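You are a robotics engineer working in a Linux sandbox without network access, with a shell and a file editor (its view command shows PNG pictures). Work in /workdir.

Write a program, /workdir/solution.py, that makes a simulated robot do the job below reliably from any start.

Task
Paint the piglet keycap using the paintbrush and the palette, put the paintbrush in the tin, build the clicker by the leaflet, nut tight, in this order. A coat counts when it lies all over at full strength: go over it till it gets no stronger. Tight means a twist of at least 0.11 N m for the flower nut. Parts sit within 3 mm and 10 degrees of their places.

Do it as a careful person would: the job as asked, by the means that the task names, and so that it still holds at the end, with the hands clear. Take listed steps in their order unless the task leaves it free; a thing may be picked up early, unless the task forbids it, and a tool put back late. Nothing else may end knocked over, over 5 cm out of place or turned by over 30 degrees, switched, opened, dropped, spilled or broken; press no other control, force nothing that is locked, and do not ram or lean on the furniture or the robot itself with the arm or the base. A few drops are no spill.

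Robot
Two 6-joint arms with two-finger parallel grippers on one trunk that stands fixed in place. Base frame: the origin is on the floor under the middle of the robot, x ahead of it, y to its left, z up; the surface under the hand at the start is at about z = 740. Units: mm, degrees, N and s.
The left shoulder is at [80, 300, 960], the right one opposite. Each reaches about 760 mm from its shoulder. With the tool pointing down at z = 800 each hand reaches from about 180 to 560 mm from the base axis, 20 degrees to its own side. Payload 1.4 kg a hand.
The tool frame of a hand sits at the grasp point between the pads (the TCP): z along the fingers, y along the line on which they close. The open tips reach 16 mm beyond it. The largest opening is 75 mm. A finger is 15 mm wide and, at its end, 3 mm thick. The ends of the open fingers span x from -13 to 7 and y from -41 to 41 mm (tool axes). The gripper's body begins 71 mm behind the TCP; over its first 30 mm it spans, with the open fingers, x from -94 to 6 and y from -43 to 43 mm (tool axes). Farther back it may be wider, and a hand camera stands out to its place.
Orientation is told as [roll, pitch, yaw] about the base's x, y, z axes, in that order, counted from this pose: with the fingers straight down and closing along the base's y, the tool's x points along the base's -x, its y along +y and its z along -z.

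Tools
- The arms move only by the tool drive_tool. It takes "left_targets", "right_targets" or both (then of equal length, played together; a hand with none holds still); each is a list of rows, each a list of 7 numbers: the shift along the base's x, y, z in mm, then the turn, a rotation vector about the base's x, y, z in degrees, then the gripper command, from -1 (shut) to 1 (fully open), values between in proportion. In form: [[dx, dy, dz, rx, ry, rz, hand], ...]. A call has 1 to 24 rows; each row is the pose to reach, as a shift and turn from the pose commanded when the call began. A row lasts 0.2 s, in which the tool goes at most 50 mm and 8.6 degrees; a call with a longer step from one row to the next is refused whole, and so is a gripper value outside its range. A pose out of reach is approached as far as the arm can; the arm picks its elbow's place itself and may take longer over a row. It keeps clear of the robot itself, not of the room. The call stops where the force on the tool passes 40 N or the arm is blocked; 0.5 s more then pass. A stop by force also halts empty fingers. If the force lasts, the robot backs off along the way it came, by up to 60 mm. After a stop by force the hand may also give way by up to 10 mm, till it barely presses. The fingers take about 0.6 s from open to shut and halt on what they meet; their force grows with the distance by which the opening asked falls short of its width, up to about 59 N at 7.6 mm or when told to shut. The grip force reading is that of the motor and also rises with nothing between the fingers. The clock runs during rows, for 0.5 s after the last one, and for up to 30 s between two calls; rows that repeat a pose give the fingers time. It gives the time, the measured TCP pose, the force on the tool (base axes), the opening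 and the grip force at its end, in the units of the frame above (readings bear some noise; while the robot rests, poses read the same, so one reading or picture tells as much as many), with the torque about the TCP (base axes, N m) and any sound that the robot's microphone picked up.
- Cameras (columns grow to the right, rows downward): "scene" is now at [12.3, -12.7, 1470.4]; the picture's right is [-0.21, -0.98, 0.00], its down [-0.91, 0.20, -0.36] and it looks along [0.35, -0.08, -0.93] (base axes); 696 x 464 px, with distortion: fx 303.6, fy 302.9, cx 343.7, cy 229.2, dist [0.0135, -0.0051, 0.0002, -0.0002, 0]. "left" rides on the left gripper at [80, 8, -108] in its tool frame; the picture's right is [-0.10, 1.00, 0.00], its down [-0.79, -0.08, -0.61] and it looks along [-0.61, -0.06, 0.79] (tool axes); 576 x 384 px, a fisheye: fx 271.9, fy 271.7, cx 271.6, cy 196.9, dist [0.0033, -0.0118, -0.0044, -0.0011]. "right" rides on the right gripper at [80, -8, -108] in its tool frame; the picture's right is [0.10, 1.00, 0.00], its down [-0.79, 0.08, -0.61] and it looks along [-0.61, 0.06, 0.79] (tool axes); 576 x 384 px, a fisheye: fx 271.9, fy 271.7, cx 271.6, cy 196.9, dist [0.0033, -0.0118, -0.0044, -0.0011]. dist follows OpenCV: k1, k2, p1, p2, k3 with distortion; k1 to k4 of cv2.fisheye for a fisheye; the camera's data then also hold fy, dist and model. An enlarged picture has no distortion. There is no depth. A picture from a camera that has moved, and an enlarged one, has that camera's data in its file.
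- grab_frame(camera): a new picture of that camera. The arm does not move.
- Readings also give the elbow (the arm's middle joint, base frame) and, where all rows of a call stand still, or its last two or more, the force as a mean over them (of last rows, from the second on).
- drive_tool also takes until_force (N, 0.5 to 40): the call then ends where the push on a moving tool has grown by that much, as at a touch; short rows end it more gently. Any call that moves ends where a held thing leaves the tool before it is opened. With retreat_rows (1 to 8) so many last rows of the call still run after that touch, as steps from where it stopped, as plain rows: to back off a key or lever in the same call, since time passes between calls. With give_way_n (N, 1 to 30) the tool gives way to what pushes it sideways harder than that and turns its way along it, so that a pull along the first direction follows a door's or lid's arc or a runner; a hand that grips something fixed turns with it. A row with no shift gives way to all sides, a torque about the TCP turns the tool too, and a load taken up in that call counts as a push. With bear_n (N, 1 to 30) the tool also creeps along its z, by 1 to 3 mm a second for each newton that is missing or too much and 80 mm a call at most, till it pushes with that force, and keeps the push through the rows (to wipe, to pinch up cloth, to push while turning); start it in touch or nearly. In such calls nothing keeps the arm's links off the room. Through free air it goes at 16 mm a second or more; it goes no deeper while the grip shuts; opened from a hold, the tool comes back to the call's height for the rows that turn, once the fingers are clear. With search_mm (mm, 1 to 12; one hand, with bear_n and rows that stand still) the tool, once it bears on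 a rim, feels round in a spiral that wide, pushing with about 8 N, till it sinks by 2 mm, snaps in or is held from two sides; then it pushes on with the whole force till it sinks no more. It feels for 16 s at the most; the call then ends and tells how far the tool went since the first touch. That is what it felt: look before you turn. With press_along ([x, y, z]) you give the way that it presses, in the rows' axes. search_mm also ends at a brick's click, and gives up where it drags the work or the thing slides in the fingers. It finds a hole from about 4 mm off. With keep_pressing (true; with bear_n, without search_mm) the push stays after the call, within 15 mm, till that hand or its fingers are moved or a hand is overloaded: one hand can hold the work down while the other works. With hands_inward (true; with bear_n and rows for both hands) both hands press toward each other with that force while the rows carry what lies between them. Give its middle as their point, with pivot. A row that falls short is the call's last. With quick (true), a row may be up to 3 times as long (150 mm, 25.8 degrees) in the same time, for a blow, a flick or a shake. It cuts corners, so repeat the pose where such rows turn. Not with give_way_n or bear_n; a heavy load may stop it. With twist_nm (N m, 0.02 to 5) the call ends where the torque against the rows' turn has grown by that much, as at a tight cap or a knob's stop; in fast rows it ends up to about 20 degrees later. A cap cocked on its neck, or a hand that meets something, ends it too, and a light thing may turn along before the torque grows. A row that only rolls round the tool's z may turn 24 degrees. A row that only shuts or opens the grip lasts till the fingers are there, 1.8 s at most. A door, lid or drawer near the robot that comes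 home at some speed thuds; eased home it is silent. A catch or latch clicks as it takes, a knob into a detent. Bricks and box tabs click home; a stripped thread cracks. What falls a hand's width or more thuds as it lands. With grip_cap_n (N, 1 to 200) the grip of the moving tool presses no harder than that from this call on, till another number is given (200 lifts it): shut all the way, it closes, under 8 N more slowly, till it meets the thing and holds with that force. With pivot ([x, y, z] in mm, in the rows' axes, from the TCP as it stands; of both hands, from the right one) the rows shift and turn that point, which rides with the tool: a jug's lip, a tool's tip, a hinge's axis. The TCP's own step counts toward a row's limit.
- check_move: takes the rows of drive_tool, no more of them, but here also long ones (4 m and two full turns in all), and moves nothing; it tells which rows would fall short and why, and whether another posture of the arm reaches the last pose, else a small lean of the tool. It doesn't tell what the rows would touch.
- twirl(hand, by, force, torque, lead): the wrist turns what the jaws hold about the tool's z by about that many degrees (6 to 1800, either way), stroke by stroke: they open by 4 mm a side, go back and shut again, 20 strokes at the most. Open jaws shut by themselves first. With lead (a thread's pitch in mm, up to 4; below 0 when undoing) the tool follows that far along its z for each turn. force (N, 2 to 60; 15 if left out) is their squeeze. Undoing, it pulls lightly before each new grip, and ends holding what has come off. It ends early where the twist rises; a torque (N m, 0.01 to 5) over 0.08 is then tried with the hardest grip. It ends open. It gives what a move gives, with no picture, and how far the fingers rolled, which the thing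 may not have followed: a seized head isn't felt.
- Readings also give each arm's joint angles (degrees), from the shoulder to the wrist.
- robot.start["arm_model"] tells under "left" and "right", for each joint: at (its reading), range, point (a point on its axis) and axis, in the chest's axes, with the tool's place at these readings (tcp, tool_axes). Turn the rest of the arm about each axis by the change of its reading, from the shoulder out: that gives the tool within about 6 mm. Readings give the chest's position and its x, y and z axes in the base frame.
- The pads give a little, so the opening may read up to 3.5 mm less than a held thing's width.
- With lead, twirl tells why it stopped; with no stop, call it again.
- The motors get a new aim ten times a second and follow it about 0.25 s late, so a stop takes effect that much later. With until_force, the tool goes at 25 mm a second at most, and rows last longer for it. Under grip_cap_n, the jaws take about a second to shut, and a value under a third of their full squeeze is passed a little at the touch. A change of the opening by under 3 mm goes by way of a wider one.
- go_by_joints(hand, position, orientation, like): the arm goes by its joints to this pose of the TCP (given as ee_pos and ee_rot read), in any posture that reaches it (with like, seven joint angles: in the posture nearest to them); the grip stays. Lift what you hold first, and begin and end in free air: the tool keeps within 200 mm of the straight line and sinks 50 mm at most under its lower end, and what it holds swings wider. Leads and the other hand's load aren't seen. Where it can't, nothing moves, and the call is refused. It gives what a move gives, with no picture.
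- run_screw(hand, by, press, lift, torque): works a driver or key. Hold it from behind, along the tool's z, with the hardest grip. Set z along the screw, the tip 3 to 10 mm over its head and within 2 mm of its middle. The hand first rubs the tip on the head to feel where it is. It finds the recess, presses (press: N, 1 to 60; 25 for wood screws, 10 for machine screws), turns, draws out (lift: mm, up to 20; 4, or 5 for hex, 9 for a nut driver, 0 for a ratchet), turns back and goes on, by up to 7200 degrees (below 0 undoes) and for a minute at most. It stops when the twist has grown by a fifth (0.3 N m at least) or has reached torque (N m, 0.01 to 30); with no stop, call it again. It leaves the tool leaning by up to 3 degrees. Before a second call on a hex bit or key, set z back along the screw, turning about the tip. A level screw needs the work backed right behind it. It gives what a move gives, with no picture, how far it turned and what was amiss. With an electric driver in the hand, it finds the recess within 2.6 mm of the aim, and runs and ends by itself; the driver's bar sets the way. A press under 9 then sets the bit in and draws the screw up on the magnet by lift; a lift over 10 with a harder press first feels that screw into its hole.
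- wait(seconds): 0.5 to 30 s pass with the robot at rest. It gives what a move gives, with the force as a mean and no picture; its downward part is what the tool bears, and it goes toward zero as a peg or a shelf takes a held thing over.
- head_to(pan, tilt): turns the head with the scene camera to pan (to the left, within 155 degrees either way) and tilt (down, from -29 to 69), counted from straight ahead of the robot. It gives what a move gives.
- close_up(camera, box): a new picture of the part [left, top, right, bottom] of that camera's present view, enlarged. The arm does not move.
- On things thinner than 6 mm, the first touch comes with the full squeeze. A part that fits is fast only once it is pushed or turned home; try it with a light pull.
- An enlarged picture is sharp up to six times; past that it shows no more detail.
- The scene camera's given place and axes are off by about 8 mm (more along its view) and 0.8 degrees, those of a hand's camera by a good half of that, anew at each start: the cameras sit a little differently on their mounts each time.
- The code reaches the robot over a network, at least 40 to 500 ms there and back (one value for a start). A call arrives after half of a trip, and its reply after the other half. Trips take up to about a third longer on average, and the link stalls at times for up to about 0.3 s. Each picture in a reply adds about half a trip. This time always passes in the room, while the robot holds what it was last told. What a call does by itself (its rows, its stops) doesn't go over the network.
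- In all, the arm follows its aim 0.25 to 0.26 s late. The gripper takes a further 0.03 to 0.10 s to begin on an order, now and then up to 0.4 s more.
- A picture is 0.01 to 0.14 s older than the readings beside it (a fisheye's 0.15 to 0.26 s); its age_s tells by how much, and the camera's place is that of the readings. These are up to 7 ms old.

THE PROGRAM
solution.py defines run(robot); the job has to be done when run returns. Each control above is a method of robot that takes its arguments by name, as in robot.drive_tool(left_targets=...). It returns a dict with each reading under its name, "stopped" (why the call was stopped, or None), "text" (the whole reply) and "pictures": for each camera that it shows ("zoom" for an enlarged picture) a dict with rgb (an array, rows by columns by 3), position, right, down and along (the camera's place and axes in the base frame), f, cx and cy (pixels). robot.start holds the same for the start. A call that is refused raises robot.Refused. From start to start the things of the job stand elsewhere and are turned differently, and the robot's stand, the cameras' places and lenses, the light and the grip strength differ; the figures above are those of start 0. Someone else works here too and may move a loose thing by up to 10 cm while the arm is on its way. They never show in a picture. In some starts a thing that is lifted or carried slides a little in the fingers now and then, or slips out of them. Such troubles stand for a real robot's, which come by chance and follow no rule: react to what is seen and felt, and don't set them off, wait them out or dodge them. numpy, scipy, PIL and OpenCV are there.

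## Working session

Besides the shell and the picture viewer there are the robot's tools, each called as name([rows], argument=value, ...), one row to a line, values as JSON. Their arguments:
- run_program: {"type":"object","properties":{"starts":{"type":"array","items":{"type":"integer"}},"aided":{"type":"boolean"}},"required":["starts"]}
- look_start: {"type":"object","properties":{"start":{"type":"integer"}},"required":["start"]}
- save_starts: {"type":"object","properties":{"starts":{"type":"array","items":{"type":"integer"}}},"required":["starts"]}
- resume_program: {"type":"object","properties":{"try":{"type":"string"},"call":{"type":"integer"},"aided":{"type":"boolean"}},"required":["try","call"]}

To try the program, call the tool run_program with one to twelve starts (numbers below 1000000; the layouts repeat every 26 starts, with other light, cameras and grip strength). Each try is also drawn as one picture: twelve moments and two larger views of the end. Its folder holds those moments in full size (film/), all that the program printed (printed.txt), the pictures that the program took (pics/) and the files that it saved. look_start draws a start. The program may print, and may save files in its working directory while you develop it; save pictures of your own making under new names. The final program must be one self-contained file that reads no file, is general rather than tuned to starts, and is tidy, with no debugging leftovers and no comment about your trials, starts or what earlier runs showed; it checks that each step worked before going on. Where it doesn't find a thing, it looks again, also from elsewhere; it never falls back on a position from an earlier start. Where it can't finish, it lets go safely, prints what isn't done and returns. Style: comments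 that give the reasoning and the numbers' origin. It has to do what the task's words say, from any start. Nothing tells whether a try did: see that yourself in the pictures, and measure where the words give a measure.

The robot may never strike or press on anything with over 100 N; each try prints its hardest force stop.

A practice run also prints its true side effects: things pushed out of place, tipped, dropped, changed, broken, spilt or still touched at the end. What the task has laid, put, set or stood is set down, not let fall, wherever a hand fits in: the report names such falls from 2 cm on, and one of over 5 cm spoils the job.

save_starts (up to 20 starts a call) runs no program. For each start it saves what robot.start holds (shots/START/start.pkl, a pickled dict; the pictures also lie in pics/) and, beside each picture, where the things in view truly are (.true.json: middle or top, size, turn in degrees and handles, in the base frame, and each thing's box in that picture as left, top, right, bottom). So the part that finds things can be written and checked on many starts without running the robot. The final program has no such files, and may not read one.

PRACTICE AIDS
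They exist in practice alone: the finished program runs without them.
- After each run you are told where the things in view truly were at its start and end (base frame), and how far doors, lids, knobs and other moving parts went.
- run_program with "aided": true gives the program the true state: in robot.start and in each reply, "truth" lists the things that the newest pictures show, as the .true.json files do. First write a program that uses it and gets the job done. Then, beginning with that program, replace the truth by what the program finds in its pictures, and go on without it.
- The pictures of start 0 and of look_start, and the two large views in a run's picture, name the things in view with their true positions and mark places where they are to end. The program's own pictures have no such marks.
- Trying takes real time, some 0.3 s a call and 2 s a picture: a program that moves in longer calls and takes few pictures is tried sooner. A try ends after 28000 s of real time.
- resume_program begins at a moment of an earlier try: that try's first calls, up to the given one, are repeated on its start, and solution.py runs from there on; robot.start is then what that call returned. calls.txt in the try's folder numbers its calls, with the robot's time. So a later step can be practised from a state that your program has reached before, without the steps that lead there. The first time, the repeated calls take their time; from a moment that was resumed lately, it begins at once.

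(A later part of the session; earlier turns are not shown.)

```bash
cd /workdir; cat src/p8*
```

```text
# ---------------------------------------------------------------------------------------------
# Building the clicker. The left hand, on whose side the parts lie, puts them on.
# ---------------------------------------------------------------------------------------------

BUILDER = "left"
NUT_GRASP = Grasp(25.5, 9, 6.5)     # high on the nut, so that the fingertips never rub on the cover
# The other hand takes the base at its far end and leans away from the stud.
STEADYING = [Grasp(48, 12, 6, -85, yaw, lean * way) for yaw, way in ((0, -1), (180, 1))
             for lean in (0, 15, 30)]
NUT_RESTS = 33.0        # where the nut drops to on the stud before its thread takes
# The nut goes down by 5.7 mm in six turns. Over the last 200 degrees its twist grows to 0.2 N m,
# and then it stops dead. The task asks for 0.11; the joints' friction may feign as much.
NUT_TRAVEL, TIGHT = 5.7, 0.25


def clicker_kind(parts):
    return Kind(base_shape(parts), (215, 48, 48), [(211, 44, 0, ["yellow", "wood", "green"])],
                range(0, 180, 4), EITHER_WAY)


def over_nut(nut, yaw):
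    """The tool's pose that grips the nut, however that is turned."""
    return at(*nut[:3, 3]) @ rz(yaw) @ NUT_GRASP.pose()


class Builder(Painter):

    def __init__(self, robot):
        super().__init__(robot)
        self.parts = []         # what is on the base
        self.nut_start = None   # the nut's height before it was first turned
        self.nut_turns = 0.0

    def add_part(self, name):
        self.parts.append(name)
        self.kinds["base"] = clicker_kind(self.parts)

    def seat_scores(self, name, base):
        """The grasps with which a part can be put on the base."""
        # The fingers must shut across the base, and their sloping backs clear the next cap.
        # The more the hand leans, the worse its camera judges distances along the base, and
        # beyond 30 degrees it comes down on the switches.
        keys = [(BUILDER, grasp) for grasp in GRASPS[name] if name == "nut" or grasp.lean >= -30
                and (name == "cover" or grasp.yaw % 180 == 0 and grasp.lean <= 0)]
        scores = {key: score - (key[1].lean / 14) ** 2 for key, score
                  in self.grasp_scores(name, base @ SEATS[name], keys, ("base",)).items()}
        if name != "nut":
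            return scores
        # The nut may go on turned any way.
        return {(BUILDER, other): score for (_, grasp), score
                in sorted(scores.items(), key=lambda item: item[1])
                for other in GRASPS[name] if other.lean == grasp.lean}

    def nut_plan(self, base):
        """How the nut is best turned: a score, the hand, the tool's yaws at the start and end of
        a stroke, and the grasp by which the other hand steadies the base."""
        stud, best = at(*apply(base, SEATS["nut"][:3, 3])), (-np.inf, None, 0, 0, None)
        holds = self.grasp_scores("base", base, itertools.product(SIDE, STEADYING))
        for (helper, grasp), score in sorted(holds.items(), key=lambda item: -item[1]):
            if score + 4 < best[0]:
                break
            side = other_side(helper)
            room = self.room(side, NUT_GRASP.opening, ("base", "nut"), alone=True)
            room.other_arm = whole_arm(helper, inverse(helper, base @ grasp.pose()), grasp.width)
            yaws = inverse(side, stud @ DOWN)[0] + np.arange(100, -101, -10)
            free = [room.ease(stud @ rz(yaw) @ NUT_GRASP.pose()) > 6 for yaw in yaws]
            run = max(([yaw for yaw, _ in run] for is_free, run in itertools.groupby(
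                zip(yaws, free), key=lambda pair: pair[1]) if is_free), key=len, default=[0])
            sweep = min(run[0] - run[-1], 160)      # as much as one call can turn
            middle = (run[0] + run[-1]) / 2
            if sweep >= 40:
                best = max(best, (min(score + 4, (sweep - 60) / 5), side, middle + sweep / 2,
                                  middle - sweep / 2, grasp), key=lambda plan: plan[0])
        return best

    def site_score(self, base, least=-np.inf):
        """How well the rest of the clicker can be built at `base`, if better than `least`."""
        score = np.inf
        for name in ("hen", "piglet", "cover", "nut"):
            if score > least:
                score = min(score, self.nut_plan(base)[0] if name == "nut" else
                            max(self.seat_scores(name, base).values(), default=-np.inf))
        return score

    def site_base(self):
        """Move the base if the hands have too little room or reach to build on it where it is."""
        if "base" in self.lifts:
            here, stay = self.ways_to_take("base"), self.site_score(self.place("base")) + 4
        else:
            here, stay = {(side, self.grasps[side]): 0 for side in self.loads}, -np.inf
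        if self.parts:      # the cover hides the housings
            here = {key: score for key, score in here.items() if key[1].tip < BASE_TOP}
        best, top = (stay, None, None), max(here.values(), default=0)
        spots = self.free_spots("base", (360, 70), range(0, 360, 15), 20)
        for spot in itertools.islice(spots, 900):
            if best[0] >= 8:
                break
            score = self.site_score(spot, best[0])
            if score > best[0]:
                there = self.grasp_scores("base", spot)
                carry = best_shared(here, there)[0] - top
                score = min(score, max(carry, 3))      # a relay is worse than any fair site
                if score > best[0] and there:
                    best = score, spot, there
        self.log("site", stay, best[0], None if best[1] is None else to_six(best[1]))  #D
        _, spot, there = best
        if spot is not None:
            self.put_down(self.fetch("base", {key: score for key, score in there.items()
                                              if not self.parts or key[1].tip < BASE_TOP}), spot)

    def seat(self, name, height):
        """A part's place on the base, raised to `height` above the base's underside."""
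        return self.place("base") @ up(height - SEATS[name][2, 3]) @ SEATS[name]

    def bring(self, name, height, offset=up(0)):
        """Hold a part at `height` and `offset` from its seat, after looking past it at the base.

        Gives the tool's pose as a function of the part's height.
        """
        def tool(height, aside=0):
            return self.carrying(BUILDER, self.seat(name, height) @ at(0, aside, 0) @ offset)

        self.locate("base")
        if self.site_score(self.place("base")) == -np.inf:
            for side in list(self.loads):
                self.put_aside(side)
            self.site_base()
        self.fetch(name, self.seat_scores(name, self.place("base")))
        if name == "nut":
            seat = self.seat(name, height)
            offset = inv(seat) @ self.easiest(
                BUILDER, [(abs(inverse(BUILDER, self.carrying(BUILDER, seat @ rz(yaw)))[5]) / 20,
                           seat @ rz(yaw)) for yaw in range(0, 360, 15)], ("base",))
        # The cover hides the base from straight above.
        room = self.room(BUILDER, None, ("base",), (name, self.hold(BUILDER)), alone=True)
        asides = [aside for aside in (45, -45) if name == "cover"
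                  and room.ease(tool(height + 14, aside)) > 0]
        # The nut hides the stud's top from less than 30 mm above it.
        near = height + (28 if name == "nut" else 7)
        for aside in asides or (0,):
            self.approach(BUILDER, tool(near + 7, aside))
            self.confirm(BUILDER, "base")
        self.move(BUILDER, tool(near))
        self.look_in_hand(BUILDER)
        if name != "cover":
            self.confirm(BUILDER, "base")
        if name == "nut":
            self.aim_at_stud()
        self.settle(BUILDER, tool(height), 0.6)
        self.log("hover", name, gap(self.seat(name, 0), self.load_pose(BUILDER)), truth=(name, "base"))  #D
        return tool

    def part_height(self):
        """How high the part in the hand is above the base's underside."""
        self.look_in_hand(BUILDER)
        self.log("height", gap(self.seat(self.loads[BUILDER][0], 0), self.load_pose(BUILDER)), truth=(self.loads[BUILDER][0], "base"))  #D
        return self.load_pose(BUILDER)[2, 3] - TABLE_Z

    def find_part(self, side, name, guess):
        """The pose of a part that should be near `guess` on the base, or None."""
        kind, guess = self.kinds[name], inv(self.camera(side)) @ guess
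        view = self.picture(side, apply(guess, kind.corners()), 12)
        turns = kind.others if name == "nut" else [rz(0)]
        fit = max((Fit(view, kind.shape, guess @ turned, (4, 4, 4, 1, 1, 20), 4,
                       self.screens(side, False)) for turned in turns), key=lambda fit: fit.share)
        self.log("part", side, name, f"{fit.share:.2f} {fit.count}", gap(guess, fit.pose), fit=fit, truth=(name, "base"))  #D
        return self.camera(side, view) @ fit.pose if fit.share >= 0.45 else None

    def leave(self, name, height):
        """Let go of a part, and see that it stays on its seat at `height`."""
        self.release(BUILDER)
        for _ in range(3):
            pose = self.find_part(BUILDER, name, self.seat(name, height))
            if pose is not None and norm(gap(self.seat(name, height), pose)[:3]) < 5:
                return self.add_part(name)
            self.rise(BUILDER, 20)
            self.look_at(BUILDER, "base")
        self.lost.add(name)
        raise Trouble(f"the {name} has not stayed on its seat")

    def fit_cover(self):
        tool = self.bring("cover", STEM_TOP + 3)
        self.move(BUILDER, tool(BASE_TOP - 2), 2.5)
        if self.part_height() > BASE_TOP + 4:
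            raise Trouble("the cover has caught on the switches")
        self.leave("cover", BASE_TOP)

    def aim_at_stud(self):
        """Shift the base's place to where its stud is seen; its outline may be 2 mm out."""
        guess = inv(self.camera(BUILDER)) @ self.place("base")
        view = self.picture(BUILDER, apply(guess, STUD.points()), 10)
        guess = inv(self.camera(BUILDER, view)) @ self.place("base")
        fit = max((Fit(view, STUD, guess @ at(x, y, 0), (2, 2, 0.01, 0.01, 0.01, 0.01), 1.5,
                       self.screens(BUILDER)) for x in (-1.5, 1.5) for y in (-1.5, 1.5)),
                  key=lambda fit: fit.count)
        self.log("stud", f"{fit.share:.2f} {fit.count}", gap(guess, fit.pose)[:2], fit=fit)  #D
        if fit.share >= 0.6 and fit.count >= 15:
            self.note_place("base", self.camera(BUILDER, view) @ fit.pose, 0.0, (3, 3, 2))

    def start_nut(self):
        """The nut's bore takes the stud from 0.8 mm off at most, and the aim is not much better.
        So it is set down lightly at the aim and then round about it, till it sinks."""
        tool = self.bring("nut", STUD_TOP + 4)
        sent, down = tool(STUD_TOP + 4), np.linspace(STUD_TOP + 4, NUT_RESTS - 1.5, 9)
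        drift = np.zeros(3)     # how far the soft arm comes down beside its aim
        for spot in [np.zeros(3)] + [apply(rz(angle), (1.1, 0, 0)) for angle in range(0, 360, 72)]:
            high, aside = sent[2, 3] - tool(0)[2, 3], at(*(spot - drift))
            tools = [aside @ tool(height) for height in np.r_[np.arange(high, down[0], -3), down,
                                                              down[-1]]]
            self.trace(BUILDER, [sent] + tools)
            self.log("peck", aside[:2, 3], self.load_pose(BUILDER)[:3, 3] - self.seat("nut", 0)[:3, 3])  #D
            if self.load_pose(BUILDER)[2, 3] < TABLE_Z + NUT_RESTS + 2.5:
                if self.part_height() < NUT_RESTS + 2.5:
                    return self.leave("nut", NUT_RESTS)
            drift[:2] += 0.5 * (self.load_pose(BUILDER) - self.seat("nut", 0))[:2, 3] - spot[:2] / 2
            sent = aside @ tool(STUD_TOP + 14)
            self.trace(BUILDER, [tools[-1], aside @ tool(STUD_TOP + 5), sent])
        raise Trouble("the nut has missed the stud")

    def tighten_nut(self):
        """Turn the nut down stroke by stroke while the other hand holds the base."""
        self.locate("base")
        if self.nut_plan(self.place("base"))[1] is None:
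            self.site_base()
        _, side, first, last, grasp = self.nut_plan(self.place("base"))
        if side is None:
            raise Trouble("the hands have no room to turn the nut")
        self.log("nut plan", side, first, last, tuple(grasp))  #D
        self.park(side)
        self.grip(other_side(side), "base", grasp)
        self.open_to(side, NUT_GRASP.opening)
        self.travel(side, over_nut(self.seat("nut", NUT_RESTS + 28), first))
        self.confirm(side, "base")
        nut, stops = self.seat("nut", NUT_RESTS - NUT_TRAVEL / 2), 0
        for stroke in range(int(10 * 360 / (first - last))):
            nut = self.find_part(side, "nut", nut)
            if nut is None:
                raise Trouble("the nut is not on its stud")
            if stroke == 0:
                self.settle(side, up(14) @ over_nut(nut, first))
            self.nut_start = self.nut_start or nut[2, 3]
            left = NUT_TRAVEL - self.nut_start + nut[2, 3]
            # A stop takes effect 0.25 s late, and against the dead stop the twist grows by
            # 0.17 N m a degree. So the last turn or two go slowly.
            pace = 8 if left > 1.6 and self.nut_turns < 5 else 2
            stopped, turned = self.turn_nut(side, nut, first, last, pace)
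            self.nut_turns += turned / 360
            stops = stops + 1 if stopped else 0
            self.log("stroke", stroke, left, stopped, turned)  #D
            if stops > 1 and turned < 20:       # it goes no farther from a fresh grip either
                if left > 2.5:
                    raise Trouble("the nut has jammed on its way down")
                self.rise(side, 45)
                self.open_to(other_side(side), grasp.opening)
                return self.rise(other_side(side), 60)
            back = np.linspace(first - turned, first, int(turned / 8) + 2)
            self.trace(side, [over_nut(nut, yaw) for yaw in np.r_[back, first]])
        raise Trouble("the nut does not come tight")

    def turn_nut(self, side, nut, first, last, pace):
        """One stroke at `pace` degrees a row; whether the twist stopped it, and how far it went."""
        self.move(side, over_nut(nut, first), 4.0)
        if norm(self.shift_to(side, over_nut(nut, first))[:3]) > 6:
            raise Trouble("a finger has caught on the nut")
        self.open_to(side, SHUT)
        # Sent 3 mm low, the hand bears on the nut just enough for the thread to take.
        tools = [up(-3 * (yaw < first)) @ over_nut(nut, yaw)
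                 for yaw in np.linspace(first, last, int((first - last) / pace) + 1)]
        for row in range(0, len(tools) - 1, 24):
            stopped = self.trace(side, tools[row:row + 25], twist_nm=TIGHT)
            if abs(self.width(side) - NUT_GRASP.width) > 4:
                raise Trouble("the fingers have slipped off the nut")
            if stopped:
                break
        turned = gap(tools[0], self.tool(side))[5]
        self.open_to(side, NUT_GRASP.opening)
        return bool(stopped), np.clip(turned, 0, first - last)

    def fit_cap(self, name):
        """Press a cap on to its stem till it clicks; the switch gives way by 3 mm under it."""
        hover = STEM_TOP + 5
        # The socket takes the stem from 2 mm off. A miss is mostly mended by a fresh look; if
        # not, the cap's distance from the camera is misjudged, which is along the base.
        for count, (x, y) in enumerate([(0, 0), (0, 0), (-3, 0), (3, 0), (0, 2.5), (0, -2.5),
                                        (-6, 0), (6, 0)]):
            tool = self.bring(name, hover, at(x, y, 0))
            # The arm gives way by about 2 mm for each newton.
            down = np.linspace(hover, CAP_SEAT - (24 if count else 16), 16)
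            self.trace(BUILDER, [tool(height) for height in np.r_[down, down[-1], down[-1]]])
            clicked, height = "snap" in self.reading["text"], self.part_height()
            self.trace(BUILDER, [tool(height) for height in np.linspace(down[-1], CAP_SEAT, 6)])
            self.log("pressed", name, clicked, height)  #D
            if clicked:
                self.release(BUILDER)
                return self.add_part(name)
            self.rise(BUILDER, 25, 5.0)
        raise Trouble(f"the {name} does not click on")
```

```bash
cd /workdir; cat src/p7*
```

```text
# ---------------------------------------------------------------------------------------------
# Painting. The piglet's top is printed, so its four white walls take the paint. The left hand
# holds the cap up with one wall toward its own camera, which watches the coat grow.
# ---------------------------------------------------------------------------------------------

PAINTER, HOLDER = "right", "left"
# The brush is held like a pen, with its tip in the hand's picture. On its rest the fingers can
# reach round it; on the table they cannot.
PEN_GRASPS = {(PAINTER, Grasp(8.5, BRUSH_RADIUS, tip, 22, 180, 28)): -tip for tip in (-6.5, 0.8)}
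WALL = at(-14.5, 0, CAP_HEIGHT / 2) @ ry(-90)       # x up the wall, y along it, z out of it
# The cap's pose, and the brush's roll on its wall, that leave the joints of both arms most room.
EASEL, BRUSH_ROLL = at(324, 65, 880) @ turn((-20, 35, 77)), 83.0
STAND_OFF = np.array([0.0, 0.0, 30.0])              # from here the brush casts no colour
# The coat grows patch by patch, in two rows of four. It is measured as the rise of ln(red/green),
# which goes in small steps up to 0.08 and then leaps to about 0.16 at full strength.
PATCH_XS, PATCH_YS, FULL_COAT = (-3.3, 3.8), (-10.3, -3.5, 3.3, 9.6), 0.1
# The tuft paints what lies within 6 mm of it, and only while it slides: some 140 mm for a patch.
# Beyond the wall's end it would catch on the way back, so the strokes stay within the wall.
STROKE, STROKE_ENDS = 17.0, {-1: -10.0, 1: 9.0}
TIP = (BRUSH_TIP, 0, BRUSH_RADIUS)
TIN_FLOOR = 4.0


def pointing(tip, heading, dip):
    """The brush with its tip at `tip`, pointing along `heading` and down by `dip`."""
    return at(*tip) @ rz(heading) @ ry(dip) @ at(-BRUSH_TIP, 0, -BRUSH_RADIUS)


def is_wet(view, rgb):
    """Which pixels have the strong pink of the loaded tuft."""
    log = (np.log(rgb + 4) - np.log(TABLE_RGB + 4)) / view.saturation
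    return (log[..., 0] - log[..., 1] > 0.45) & (log[..., 2] - log[..., 1] > 0)


class Painter(Hands):

    def __init__(self, robot):
        super().__init__(robot)
        self.bare_walls = set(QUARTERS)     # each by the yaw of the grasp that shows it
        self.bare_tint = None
        self.onlooker = None                # the holding hand's camera while nothing pushes it
        self.brush_sent = None              # the pose that the painting hand was last sent to
        # For each way along the wall, how far ahead of the tuft the soft arm must send the tip.
        self.leads = {1: np.array([6.0, 2.0, -3.0]), -1: np.array([3.0, -3.5, -3.0])}
        self.dip_height = 3.0               # the tuft meets the pool's floor at about 7

    def dip(self):
        """Move the tuft about in the pink pool.

        A push of 4 N across its tip swings the brush in the fingers. So it goes in steeply,
        presses only just, and is moved the way that the fingers hold it best.
        """
        def pool(height=0.0):
            return at(*apply(self.place("palette"), (POOL_X, 0, height)))

        def tool(height, offset=up(0)):
            return self.carrying(PAINTER, pool(height) @ slant @ offset)

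        self.locate("palette")
        ahead = at(-20, 0, 45)      # from here the hand's camera sees the palette
        slant = inv(pool()) @ self.easiest(
            PAINTER, [(abs(steep - 62) / 2 + abs(heading) / 40,
                       pool() @ pointing((0, 0, 0), heading, steep))
                      for steep in (62, 75, 48, 35) for heading in range(-180, 180, 15)],
            ("palette",), ahead)
        self.travel(PAINTER, tool(10, ahead))
        self.confirm(PAINTER, "palette")
        self.look_in_hand(PAINTER)
        for _ in range(3):
            self.settle(PAINTER, tool(20), 2)
            self.move(PAINTER, tool(self.dip_height), 3.0)
            self.log("dipped at", apply(inv(self.place("palette")) @ self.load_pose(PAINTER), TIP))  #D
            self.trace(PAINTER, [tool(0)] + [tool(2, at(0, y, 0)) for y in (0, 4, 7, 0, -4, -7, 0)])
            self.rise(PAINTER, 50)
            if self.look_at_brush(PAINTER):
                return
            self.dip_height = max(self.dip_height - 1.5, -3)
        raise Trouble("the brush takes no paint")

    def wall(self):
        """The wall that is being painted, in the frame of the holding hand's camera."""
        return self.loads[HOLDER][1] @ rz(self.grasps[HOLDER].yaw) @ WALL

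    def brushing(self, tip):
        """The tool's pose that puts the brush's tip at `tip` on the wall.

        The hand is turned as if the brush had not swung in it, since its joints have little room.
        """
        brush = self.onlooker @ self.wall() @ pointing(tip, BRUSH_ROLL, 90)
        tool = brush @ self.grasps[PAINTER].pose()
        return at(*(apply(brush, TIP) - apply(tool @ self.hold(PAINTER), TIP))) @ tool

    def brush_along(self, path):
        tools = [self.brush_sent] + [self.brushing(tip) for tip in path]
        self.trace(PAINTER, tools)
        self.brush_sent = tools[-1]

    def tints(self):
        """ln(red/green) of the wall's patches."""
        view = self.look_in_hand(HOLDER)
        rgb, points = view.plan(self.wall() @ up(COAT), (7, 14), 0.2)
        tint = np.log((rgb[..., 0] * view.table[0] / TABLE_RGB[0] + 1)
                      / (rgb[..., 1] * view.table[1] / TABLE_RGB[1] + 1))
        return np.array([[tint[(np.abs(points[..., :2] - (x, y)) < 1).all(-1)].mean()
                          for y in PATCH_YS] for x in PATCH_XS])

    def find_tuft(self):
        """Where the tuft bears on the wall, or None if there is no paint on it."""
        view = self.picture(HOLDER, apply(self.loads[HOLDER][1], KINDS["piglet"].corners()), 14)
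        rgb, points = view.plan(self.wall(), (24, 22), 0.25)
        # Farther up lies the cap's top with the pink snout.
        wet = (is_wet(view, rgb) & (points[..., 0] < 12)).astype(np.uint8)
        patches = cv2.connectedComponents(cv2.morphologyEx(wet, cv2.MORPH_OPEN, np.ones((7, 7))))[1]
        sizes = np.bincount(patches.ravel(), minlength=2)[1:]
        self.log("tuft", sizes.max(), image=np.where((patches == sizes.argmax() + 1)[..., None], rgb * (0.6, 1, 0.6), rgb)[::-1])  #D
        if sizes.max() < 300:       # 20 square mm
            return None
        # The camera sees the tuft from behind, and its end is bent over by 1.5 mm.
        tuft = points[patches == sizes.argmax() + 1]
        end = tuft[:, 0].max()
        return np.array([end + 1.5, np.median(tuft[tuft[:, 0] > end - 3, 1])])

    def scrub(self, x, y):
        """Stroke to and fro along the wall, each stroke ending outward at (x, y).

        The errors of both arms add up to some mm, and through the joints' play they differ
        between the two ways. So each way has its lead, which is corrected by where the tuft is
        seen at the end. Gives how far off it was.
        """
        way = int(np.sign(y))
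        end = (x, y, 0) + self.leads[way]
        middle, back = (end - (0, way * STROKE * share, 0) for share in (0.5, 1))
        self.brush_along([middle + (0, 0, z) for z in (16, 7, 0)] + [end, end]
                         + 3 * [middle, back, back, middle, end, end])
        tip = apply(inv(self.camera(HOLDER) @ self.wall()) @ self.load_pose(PAINTER), TIP)
        tuft = self.find_tuft()
        self.brush_along([end + (0, 0, 15), STAND_OFF, STAND_OFF])
        self.log("scrub", x, y, "cmd", end, "tip", tip, "tuft", tuft)  #D
        miss = np.r_[np.clip((x, y) - (tip[:2] if tuft is None else tuft), -8, 8), 0]
        if tuft is None or abs(tuft[1]) > 14:       # beyond the end, it seems higher than it is
            miss[0] = 0
        elif abs(tuft[0]) < 6:
            # In the air the tip trails by up to 3 mm; a lag of 6 mm is a push of 1 to 2 N.
            miss[2] = max(tip[2] - 6, -14) - end[2]
        # Friction holds the tuft back now more, now less, so that is made up for only slowly.
        self.leads[way] += miss * (0.7, 0.35 if way * miss[1] > 0 else 0.6, 0.8)
        self.leads[-way] += miss * (0.2, 0.1, 0.4)
        return norm(miss)

    def take_aim(self):
        """Scrub the wall's middle till the strokes end where they should, either way."""
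        misses = []
        for way in 3 * (1, -1):
            misses.append(self.scrub(0, 5 * way))
            if len(misses) > 1 and max(misses[-2:]) < 4:
                break

    def coat_wall(self):
        """Go over the wall, half by half, till neither gets stronger; whether it is then full."""
        coat, idle, way = np.zeros((2, 4)), 0, -1
        for _ in range(30):
            # With the sheen, full patches have 0.8 of the median or more; the others 0.7 at most.
            share = 0.75 if idle < 5 else 0.7
            thin = coat < max(share * np.median(coat), FULL_COAT)
            if idle > (7 if thin.any() else 1):
                break
            halves = {-1: thin[:, :2], 1: thin[:, 2:]}
            way = way if halves[way].any() and not halves[-way].any() else -way
            lower, upper = halves[way].any(1).astype(int)
            self.scrub(2.0 * (upper - lower), STROKE_ENDS[way] + way * min(idle // 2, 2))
            seen = self.tints() - self.bare_tint
            idle = 0 if (seen - coat).max() > 0.01 else idle + 1
            coat = np.maximum(coat, seen)
            self.log("coat", *np.round(1000 * seen).astype(int), idle)  #D
        return not thin.any()

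    def paint_wall(self):
        self.fetch("piglet", {(HOLDER, Grasp(29, 7, 2, 0, yaw, -15)): 0 for yaw in self.bare_walls})
        self.fetch("brush", PEN_GRASPS)
        self.make_way(HOLDER)
        self.dip()
        yaw = self.grasps[HOLDER].yaw
        self.travel(HOLDER, self.carrying(HOLDER, EASEL @ rz(-yaw)))
        self.look_in_hand(HOLDER)
        self.onlooker = self.camera(HOLDER)
        self.travel(PAINTER, self.brushing(2 * STAND_OFF))
        self.look_in_hand(PAINTER)
        self.brush_sent = self.brushing(STAND_OFF)
        self.move(PAINTER, self.brush_sent, 8.0)
        if self.bare_tint is None:
            self.bare_tint = self.tints()
        self.take_aim()
        full = self.coat_wall()
        self.brush_along([STAND_OFF * share for share in (1.5, 2, 2.5, 2.5)])
        if not full:
            self.dip_height = max(self.dip_height - 1, -3)
            raise Trouble("the coat has stopped short of full strength")
        self.bare_walls.remove(yaw)
        self.kinds["piglet"] = cap_kind("piglet", set(QUARTERS) - self.bare_walls)

    def make_way(self, side):
        """Keep the cap out of the way between the palette and the wall."""
        if self.tool(side)[1, 3] < 160:
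            self.travel(side, at(320, 230, 860) @ DOWN)

    def lay_brush_in_tin(self):
        self.fetch("brush", PEN_GRASPS)
        self.locate("tin")
        self.look_in_hand(PAINTER)
        # The tin is 242 by 62 mm inside, and the round brush may be rolled any way.
        choices = []
        for x, yaw, roll in itertools.product((0, -12, 12), (0, -6, 6, 180, 174, 186),
                                              (0, -15, 15, -30, 30)):
            pose = (self.place("tin") @ at(x, 0, TIN_FLOOR + BRUSH_RADIUS) @ rz(yaw) @ rx(roll)
                    @ up(-BRUSH_RADIUS))
            fingers = apply(self.carrying(PAINTER, pose), np.vstack(finger_solids(26)))
            lift = max(0, TABLE_Z + TIN_FLOOR + 1 - fingers[:, 2].min())
            choices.append((abs(x) / 6 + 3 * (yaw % 180 != 0) + abs(roll) / 5, up(lift) @ pose))
        bed = inv(self.place("tin")) @ self.easiest(PAINTER, choices, ("tin",))
        self.approach(PAINTER, self.carrying(PAINTER, up(40) @ self.place("tin") @ bed))
        self.confirm(PAINTER, "tin")
        self.look_in_hand(PAINTER)
        self.settle(PAINTER, self.carrying(PAINTER, up(22) @ self.place("tin") @ bed), 2)
        self.move(PAINTER, self.carrying(PAINTER, self.place("tin") @ bed), 4.0)
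        self.release(PAINTER)
        self.park(PAINTER)
        if not self.brush_is_in_tin():
            self.lost.add("brush")
            raise Trouble("the brush is not in the tin")

    def brush_is_in_tin(self):
        """Whether most of the red handle, 150 mm long, shows within the tin."""
        tin = inv(self.camera("scene")) @ self.place("tin")
        view = self.picture("scene", apply(tin, KINDS["tin"].corners()))
        rgb, _ = view.plan(tin @ up(TIN_FLOOR + BRUSH_RADIUS), (122, 32), 1.0)
        length = np.isin(view.colours(rgb), REDS).any(1).sum()
        self.log("in tin", length, image=rgb)  #D
        return length > 100
```

```bash
cd /workdir; cat src/p6*
```

```text
# ---------------------------------------------------------------------------------------------
# Finding, picking up and setting down
# ---------------------------------------------------------------------------------------------

class Grasp(NamedTuple):
    """A way to hold a thing, in its frame: the tool's axis goes through (x, 0, height), and the
    lowest corner of the 13 mm wide fingertips lies at the height `tip`."""

    width: float
    height: float
    tip: float
    x: float = 0
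    yaw: float = 0
    lean: float = 0

    @property
    def opening(self):
        return self.width + 18

    @property
    def drawback(self):
        """In mm of ease. Leaning the tool adds reach, but upright and in the middle is surest."""
        return abs(self.lean) / 5 + abs(self.x) / 20

    @functools.cache
    def pose(self):
        slant = np.radians(self.lean)
        beyond = (self.height - self.tip - 6.5 * abs(np.sin(slant))) / np.cos(slant)
        return (at(self.x, 0, self.height) @ rz(self.yaw) @ ry(self.lean) @ DOWN
                @ at(-0.6, 0, beyond - FINGER[0][0]))


def grasps(width, height, tip, xs=(0,), yaws=(0, 180)):
    return [Grasp(width, height, tip, *way)
            for way in itertools.product(xs, yaws, (0, -15, 15, -30, 30, -42))]


QUARTERS = (0, 90, 180, 270)
GRASPS = {
    # The base is taken by its walls or, where there is no room for that, by a switch's housing.
    "base": grasps(48, 12, 7, (0, -25, 25)) + grasps(15.6, 24, 20, SWITCH_X[1:], QUARTERS),
    "cover": grasps(44, 4.5, 1, (17, -21, 55, -59, 85, -90)),
    "nut": grasps(25.5, 9, 3, yaws=range(0, 360, 36)),
    "brush": grasps(8.5, BRUSH_RADIUS, 0.8),
    **{animal: grasps(29, 7, 2, yaws=QUARTERS) for animal in CAPS},
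}


def best_shared(first, second):
    """The highest sum of two scores for the same hand and grasp, and these."""
    return max(((first[key] + second[key], key) for key in first if key in second),
               default=(-np.inf, None))


@functools.cache
def footprint(length, width):
    return np.vstack([rounded(length, width, 1, 15), (0, 0, 0)]) + (0, 0, 5)


def stretch(side, tool):
    """In mm of ease: a stretched arm jumps farther when its joints come unstuck."""
    return max(0, 90 - inverse(side, tool)[2]) / 5


class Hands(Arms):

    def __init__(self, robot):
        super().__init__(robot)
        self.grasps = {}        # hand: how it took its load
        self.failed = []        # the hands and grasps that have failed on a thing as it lies
        self.table_top = None

    def survey(self):
        """Swing the arms out of the picture and find everything from the head."""
        rows = {side + "_targets": [[*map(float, share * self.shift_to(side, parked(side))), 0.85]
                                    for share in np.minimum(np.arange(1, 13) / 10, 1)]
                for side in SIDE}
        self.openings = {side: 1.85 * OPEN / 2 for side in SIDE}
        self.call("drive_tool", **rows)
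        self.call("head_to", pan=0, tilt=62)
        wide = self.picture("scene")
        self.scene_given = wide.given
        for names in (["base"], ["cover"], ["leaflet"], ["tin"], ["palette"], ["brush"], ["nut"],
                      CAPS):
            self.lost.update(self.look_for("scene", names, wide=wide))
        if self.lifts.get("brush"):
            self.fixtures["rest"] = self.place("brush") @ at(-5, 0, -5), np.array([55, 20, 13.0])
        if "leaflet" in self.lifts:     # it stands at the back of the table, against the wall
            self.fixtures["wall"] = self.place("leaflet") @ at(300, 0, 0), np.array([100, 900, 900])
        self.table_top = self.find_table(wide)

    def find_table(self, wide):
        """The part of the table that is 25 mm or more from its edge, as triangles."""
        rgb, points = wide.plan(inv(self.camera("scene")) @ at(*TABLE_MIDDLE, TABLE_Z),
                                TABLE_HALF, 5)
        inner = cv2.erode((wide.colours(rgb) == "table").astype(np.uint8), np.ones((11, 11)))
        patches = cv2.connectedComponents(inner)[1]
        largest = np.bincount(patches[inner > 0], minlength=2).argmax()
        things = [apply(self.place(name), self.kinds[name].corners()) for name in self.lifts]
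        points = np.vstack([points[patches == largest] + (*TABLE_MIDDLE, 0), *things])
        return Delaunay(cv2.convexHull(points[:, :2].astype(np.float32))[:, 0])

    def vantages(self, side, point, height=110.0):
        """Free poses, best first, from which the hand's camera sees a point past the fingers."""
        room, found = self.room(side, alone=True, table=True), []
        heading = inverse(side, at(*point) @ DOWN)[0]
        for yaw, lean in itertools.product((0, -35, 35, -70, 70), (0, -15, -30)):
            tool = at(*point) @ rz(heading + yaw) @ ry(lean) @ DOWN @ up(-height)
            ease = room.ease(tool)
            if ease > 5:
                found.append((min(ease, 30) + lean / 2 - abs(yaw) / 20, tool))
        return [tool for _, tool in sorted(found, key=lambda entry: -entry[0])]

    def calibrate(self, side):
        """Learn the arm's errors from the large things: they show the table's plane and link the
        hand's camera to the head's."""
        self.find_fingers(side)
        names = [name for name in ("base", "cover", "palette") if name in self.lifts]
        names.sort(key=lambda name: norm(self.state[name][:2] - arm_root(side)[:2, 3]))
        for name in names[:2]:
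            poses = self.vantages(side, self.place(name)[:3, 3], 130)
            if poses:
                other = max(poses, key=lambda tool: norm(gap(poses[0], tool)[3:]))
                for tool in (poses[0], other):
                    self.travel(side, tool)
                    if self.look_for(side, [name], self.state[name][:2], (170, 170)):
                        self.lost.add(name)
                    else:
                        self.lost.discard(name)
                    for near in names:
                        if near != name and self.in_view(side, near):
                            self.look_at(side, near)
        self.park(side)
        self.log("calibrated", side, self.state[side, "offsets"], self.state[side, "mount"], self.state["scene"])  #D

    def in_view(self, eye, name):
        corners = apply(inv(self.camera(eye)) @ self.place(name), self.kinds[name].corners())
        return self.lenses[eye].shows(self.lenses[eye].project(corners)).mean() > 0.7

    def locate(self, name):
        """If a thing is lost, search for it from the head, and then from either hand."""
        if name not in self.lost:
            return
        for side in SIDE:
            self.park(side)
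        missing = self.look_for("scene", [name])
        for y, x in itertools.product((120, -120, 340, -340), (310, 480)):
            side = "left" if y > 0 else "right"
            for tool in self.vantages(side, (x, y, TABLE_Z), 130)[:1] if missing else ():
                self.park(other_side(side))
                self.travel(side, tool)
                missing = self.look_for(side, [name], np.array([x, y]), (170, 170))
        if missing:
            raise Trouble(f"the {name} is nowhere to be seen")
        self.lost.remove(name)

    def confirm(self, side, name):
        """Look at a thing with a hand's camera before acting on its place."""
        before = self.place(name)
        if not self.look_at(side, name) and self.look_for(side, [name], before[:2, 3], (140, 140)):
            self.lost.add(name)
        if name in self.lost or norm(gap(before, self.place(name))) > 15:
            self.failed.clear()
            raise Trouble(f"the {name} is not where it was")

    def approach(self, side, tool):
        """Travel, after sending the other arm away if it is near."""
        other = other_side(side)
        if norm(self.tool(other)[:2, 3] - tool[:2, 3]) < 350:
            self.park(other)
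        self.travel(side, tool)

    def come_down(self, side, name, pose, opening):
        """Lower the tool to a pose in a thing's frame, looking at the thing on the way."""
        def tool(height):
            return up(height) @ self.place(name) @ pose

        close = self.kinds[name].size[2] + 8 - apply(pose, finger_solids(opening)[0])[:, 2].min()
        self.open_to(side, opening)
        self.approach(side, tool(max(close, 50)))
        self.confirm(side, name)
        self.move(side, tool(close), 10.0)
        self.confirm(side, name)
        self.settle(side, tool(close), 1.2)
        self.move(side, tool(0), 4.0)
        self.log("at grasp", side, name, to_six(pose @ DOWN), gap(tool(0), self.tool(side)))  #D

    def grip(self, side, name, grasp):
        self.failed.append((side, grasp))       # till it has worked
        self.come_down(side, name, grasp.pose(), grasp.opening)
        self.open_to(side, SHUT)
        if abs(self.width(side) - grasp.width + 0.7) > 3:       # the pads give by 0.7 mm
            raise Trouble(f"the {side} hand did not get hold of the {name}")
        self.failed.clear()

    def pick(self, side, name, grasp):
        self.grip(side, name, grasp)
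        # The fingers have drawn the thing to their middle and turned it parallel to them.
        spot, hold = (grasp.x, 0, grasp.height), inv(grasp.pose())
        pinched = apply(inv(self.tool(side)) @ self.place(name), spot) * (1, 0, 1)
        hold[:3, 3] += pinched - apply(hold, spot)
        self.loads[side], self.grasps[side] = (name, inv(self.mount(side)) @ hold), grasp
        self.grip_widths[side] = self.width(side)
        del self.lifts[name]
        self.rise(side, 35, 8.0)
        self.leaflet_margin = LEAFLET_MARGIN
        self.look_in_hand(side)

    def look_in_hand(self, side):
        """Measure how the load sits in the fingers, where it may have slid; the picture."""
        name, guess = self.loads[side]
        if name == "brush":
            return self.look_at_brush(side)
        kind, screens = self.kinds[name], self.screens(side, False)
        view = self.picture(side, apply(guess, kind.corners()), 14)
        spread = np.array([2, 2, 2, 3, 3, 3])
        fit = Fit(view, kind.shape, guess, spread, 3, screens)
        if fit.share < 0.6:
            turns = kind.others if name == "nut" else [turn(inv(self.hold(side))[:3, 1] * angle)
                                                       for angle in (0, -12, 12)]
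            slide = inv(self.hold(side))[:3, 0]
            far = [Fit(view, kind.shape, guess @ at(*(x * slide)) @ turned, 3 * spread, 5, screens)
                   for x in (0, -6, 6) for turned in turns]
            fit = max([fit] + [other for other in far if other.share >= 0.6],
                      key=lambda fit: fit.share)
        self.log("in hand", side, name, f"{fit.share:.2f} {fit.count}", gap(guess, fit.pose), np.sqrt(np.diag(fit.covariance)), to_six(inv(DOWN) @ self.mount(side) @ fit.pose), fit=fit)  #D
        if fit.share >= 0.5:
            self.loads[side] = name, kind.nearest_alike(fit.pose, guess)
        return view

    def look_at_brush(self, side):
        """The camera faces the brush square on: the ferrule's near end shows how far it has
        slid, and the far end how far it has swung about the grip. Whether the tuft is wet."""
        def moved(change):
            return guess @ grip @ ry(change[1]) @ at(change[0], 0, 0) @ inv(grip)

        def misses(change):
            """In mm at the brush; what the picture does not show stays as it was."""
            marks = apply(moved(change), FERRULE)
            return np.hstack([0.05 * change] + [np.cross(mark, unit(end))
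                                                for mark, end in zip(marks, ends) if end is not None])

        guess, grip = self.loads[side][1], at(self.grasps[side].x, 0, BRUSH_RADIUS)
        view = self.picture(side, apply(guess, FERRULE), 22)
        ends = ferrule_ends(view, guess)
        self.loads[side] = "brush", moved(least_squares(misses, (0.0, 0.0)).x)
        self.log("brush in hand", gap(guess, self.loads[side][1])[[0, 4]], *ferrule_ends.debug, apply(self.hold(side), (97, 0, 4.4)), view=view)  #D
        return ends[1] is not None

    def is_loose(self, side):
        """Whether the load has slid or turned so far that it had better be taken anew."""
        slip = gap(inv(self.grasps[side].pose()), self.hold(side))
        if self.loads[side][0] == "brush":
            return abs(slip[0]) > 15 or norm(slip[3:]) > 15
        return slip[2] < -5 or norm(slip[3:5]) > 12

    def carrying(self, side, pose):
        """The tool's pose that puts its load at `pose`."""
        return pose @ inv(self.hold(side))

    def load_pose(self, side):
        return self.tool(side) @ self.hold(side)

    def easiest(self, side, choices, ignore=(), via=up(0)):
        """Of (drawback, pose) choices for a load, the one that the arm comes down to best.

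        via: a further pose that the load takes on the way, in the frame of the last.
        """
        room, best = self.room(side, self.grasps[side].opening, ignore, alone=True), (-np.inf, None)
        for drawback, pose in choices:
            tool = self.carrying(side, pose)
            if 20 - drawback > best[0]:
                ease = room.ease(tool, up(30) @ tool, self.carrying(side, pose @ via))
                score = min(ease, 20) - drawback - stretch(side, tool)
                if ease > 0 and score > best[0]:
                    best = score, pose
        if best[1] is None:
            raise Trouble(f"the {side} hand cannot take the {self.loads[side][0]} to its place")
        self.log("easiest", side, best[0], to_six(best[1]))  #D
        return best[1]

    def release(self, side):
        del self.loads[side]
        self.open_to(side, self.grasps[side].opening)
        self.rise(side, 35)

    def put_down(self, side, pose):
        name, _ = self.loads[side]
        self.approach(side, self.carrying(side, up(15) @ pose))
        self.look_in_hand(side)
        self.settle(side, self.carrying(side, up(15) @ pose), 3)
        self.move(side, self.carrying(side, up(-1) @ pose), 4.0)
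        self.note_place(name, self.load_pose(side), 0.0, (1.5, 1.5, 3))
        self.release(side)
        self.confirm(side, name)

    def put_aside(self, side):
        name, _ = self.loads[side]
        here = self.load_pose(side)
        spots = self.free_spots(name, here[:2, 3], yaw_of(here) + np.r_[0, -45, 45], 25)
        self.put_down(side, self.easiest(side, [(rank / 30, spot) for rank, spot
                                                in enumerate(itertools.islice(spots, 900))]))

    def is_free(self, name, pose, margin, overhang=False):
        """Whether a thing at `pose` would lie on the table with `margin` round it."""
        points = apply(pose, footprint(*self.kinds[name].size[:2]))
        balls = np.c_[points, np.full(len(points), margin)]
        return (self.table_top.find_simplex(points[-1 if overhang else 0:, :2]).min() >= 0
                and all(box_distances(box, balls).min() > 0 for box in self.boxes((name,))))

    def free_spots(self, name, near, yaws, margin):
        """Free places for a thing, nearest to `near` first."""
        grid = np.mgrid[240:560:20, -360:460:20].reshape(2, -1).T
        spots = (on_table(x, y, yaw) for x, y in grid[norm(grid - near).argsort()] for yaw in yaws)
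        return (spot for spot in spots if self.is_free(name, spot, margin))

    def grasp_scores(self, name, pose, keys=None, ignore=()):
        """For each hand and grasp that can hold a thing at `pose`: how well."""
        scores, rooms = {}, {}
        if name == "brush" and self.lifts.get(name):
            ignore = ("rest",)      # the fingers fit between its two forks
        for side, grasp in itertools.product(SIDE, GRASPS[name]) if keys is None else keys:
            if (side, grasp.width) not in rooms:
                rooms[side, grasp.width] = self.room(side, grasp.opening, (name, *ignore),
                                                     alone=True)
            tool = pose @ grasp.pose()
            ease = rooms[side, grasp.width].ease(tool, up(45) @ tool)
            if ease > 0 and pose[2, 3] + grasp.tip > TABLE_Z:
                scores[side, grasp] = min(ease, 15) - grasp.drawback - stretch(side, tool)
        return scores

    def relay_spot(self, name, here, wanted):
        """Where a thing is best laid so that it can be taken as wanted: score, spot and grasp."""
        keys = [key for scores in (here, wanted) for key in sorted(scores, key=scores.get)[-6:]]
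        best = (-np.inf, None, None)
        spots = self.free_spots(name, self.state[name][:2], range(0, 360, 30), 25)
        for spot in itertools.islice(spots, 2500):
            there = {key: min(score + key[1].drawback - 12, 0)
                     for key, score in self.grasp_scores(name, spot, keys).items()}
            (first, key), (second, _) = best_shared(here, there), best_shared(there, wanted)
            if first + second > best[0]:
                best = first + second, spot, key
            if best[0] > max(here.values()) + max(wanted.values()) - 2:
                break
        return best

    def rake_plans(self, name):
        """Ways to slide a thing over the table: a score, the hand, its opening, and the tool's
        first pose and the pull in the thing's frame.

        A small thing is pinched across whatever corners, a long one drawn from behind.
        """
        kind, place = self.kinds[name], self.place(name)
        for side, yaw, lean in itertools.product(
                sorted(SIDE.keys() - self.loads), QUARTERS if kind.is_long else range(0, 360, 15),
                (-15, -30, -42, -50) if kind.is_long else (42, 30, 0, -30, -42, -50)):
            length, width, height = np.ptp(apply(rz(-yaw), kind.corners()), axis=0)
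            behind = length / 2 + 9 + min(height, BASE_TOP) * np.tan(np.radians(-lean))
            opening, x = (min(width / 3, 60), behind) if kind.is_long else (width + 12, 0)
            start = rz(yaw) @ Grasp(0, 5, 2, x, 0, lean).pose()
            room = self.room(side, opening, (name,), alone=True)
            ease = room.ease(place @ start, up(45) @ place @ start)
            for way, bearing in itertools.product((80, 50), (180,) if kind.is_long else
                                                  range(0, 360, 45)) if ease > 0 else ():
                pull = at(*apply(rz(yaw + bearing), (way, 0, 0)))
                if (room.ease(place @ to_pose(to_six(pull) / 2) @ start, place @ pull @ start) > 0
                        and self.is_free(name, place @ pull, 3, overhang=True)):
                    after = max(self.grasp_scores(name, place @ pull).values(), default=-20)
                    yield min(ease, 10) - abs(lean) / 10 + after, side, opening, start, pull

    def rake(self, name):
        """Draw a thing that no grasp reaches to where one does."""
        plans = list(self.rake_plans(name))
        if not plans:
            self.leaflet_margin = max(self.leaflet_margin - 5, 2)       # it may be what is in the way
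            raise Trouble(f"the {name} is out of reach")
        _, side, opening, start, pull = max(plans, key=lambda plan: plan[0])
        self.log("rake", side, name, max(plan[0] for plan in plans), to_six(start))  #D
        self.come_down(side, name, start, opening)
        if not self.kinds[name].is_long:
            self.open_to(side, SHUT)
        self.move(side, self.place(name) @ pull @ start, 5.0)
        self.open_to(side, opening)
        self.shift(side, shift_between(self.place(name) @ pull, self.place(name)) / 10)
        self.rise(side, 45)
        self.note_place(name, self.place(name) @ pull)
        if self.look_for(side, [name], self.state[name][:2], (140, 140)):
            self.lost.add(name)

    def ways_to_take(self, name, wanted=()):
        """The scores of the free hands' grasps for a thing as it lies."""
        self.locate(name)
        keys = [key for key in {*itertools.product(SIDE, GRASPS[name]), *wanted}
                if key[0] not in self.loads]
        return {key: score - 6 * self.failed.count(key) for key, score
                in self.grasp_scores(name, self.place(name), sorted(keys)).items()}

    def fetch(self, name, wanted):
        """Have a thing in one of the hands and grasps that are scored in `wanted`; the hand.

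        If none of them suits the way it lies or is held, it is first laid elsewhere.
        """
        for side in list(self.loads):
            if self.loads[side][0] == name and self.is_loose(side):
                self.put_aside(side)
        held = {(side, self.grasps[side]): 0 for side in self.loads if self.loads[side][0] == name}
        for side, _ in held.keys() & wanted.keys():
            return side
        here = held or self.ways_to_take(name, wanted)
        if not here and name != "brush":
            self.rake(name)
            here = self.ways_to_take(name, wanted)
        if not here or not wanted:
            raise Trouble(f"the {name} or its place is out of reach")
        score, key = best_shared(here, wanted)
        # The ease that is worth laying a thing down. A brush on the table is hard to take.
        cost = 40 if name == "brush" else 12
        if score < max(here.values()) + max(wanted.values()) - cost:
            other, spot, first = self.relay_spot(name, here, wanted)
            self.log("relay", name, score, other, None if spot is None else to_six(spot), first)  #D
            if other - cost > score:
                if not held:
                    self.pick(first[0], name, first[1])
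                self.put_down(first[0], spot)
                _, key = best_shared(self.grasp_scores(name, self.place(name), wanted), wanted)
        if key is None:
            raise Trouble(f"no grasp takes the {name} to its place")
        self.pick(key[0], name, key[1])
        return key[0]
```

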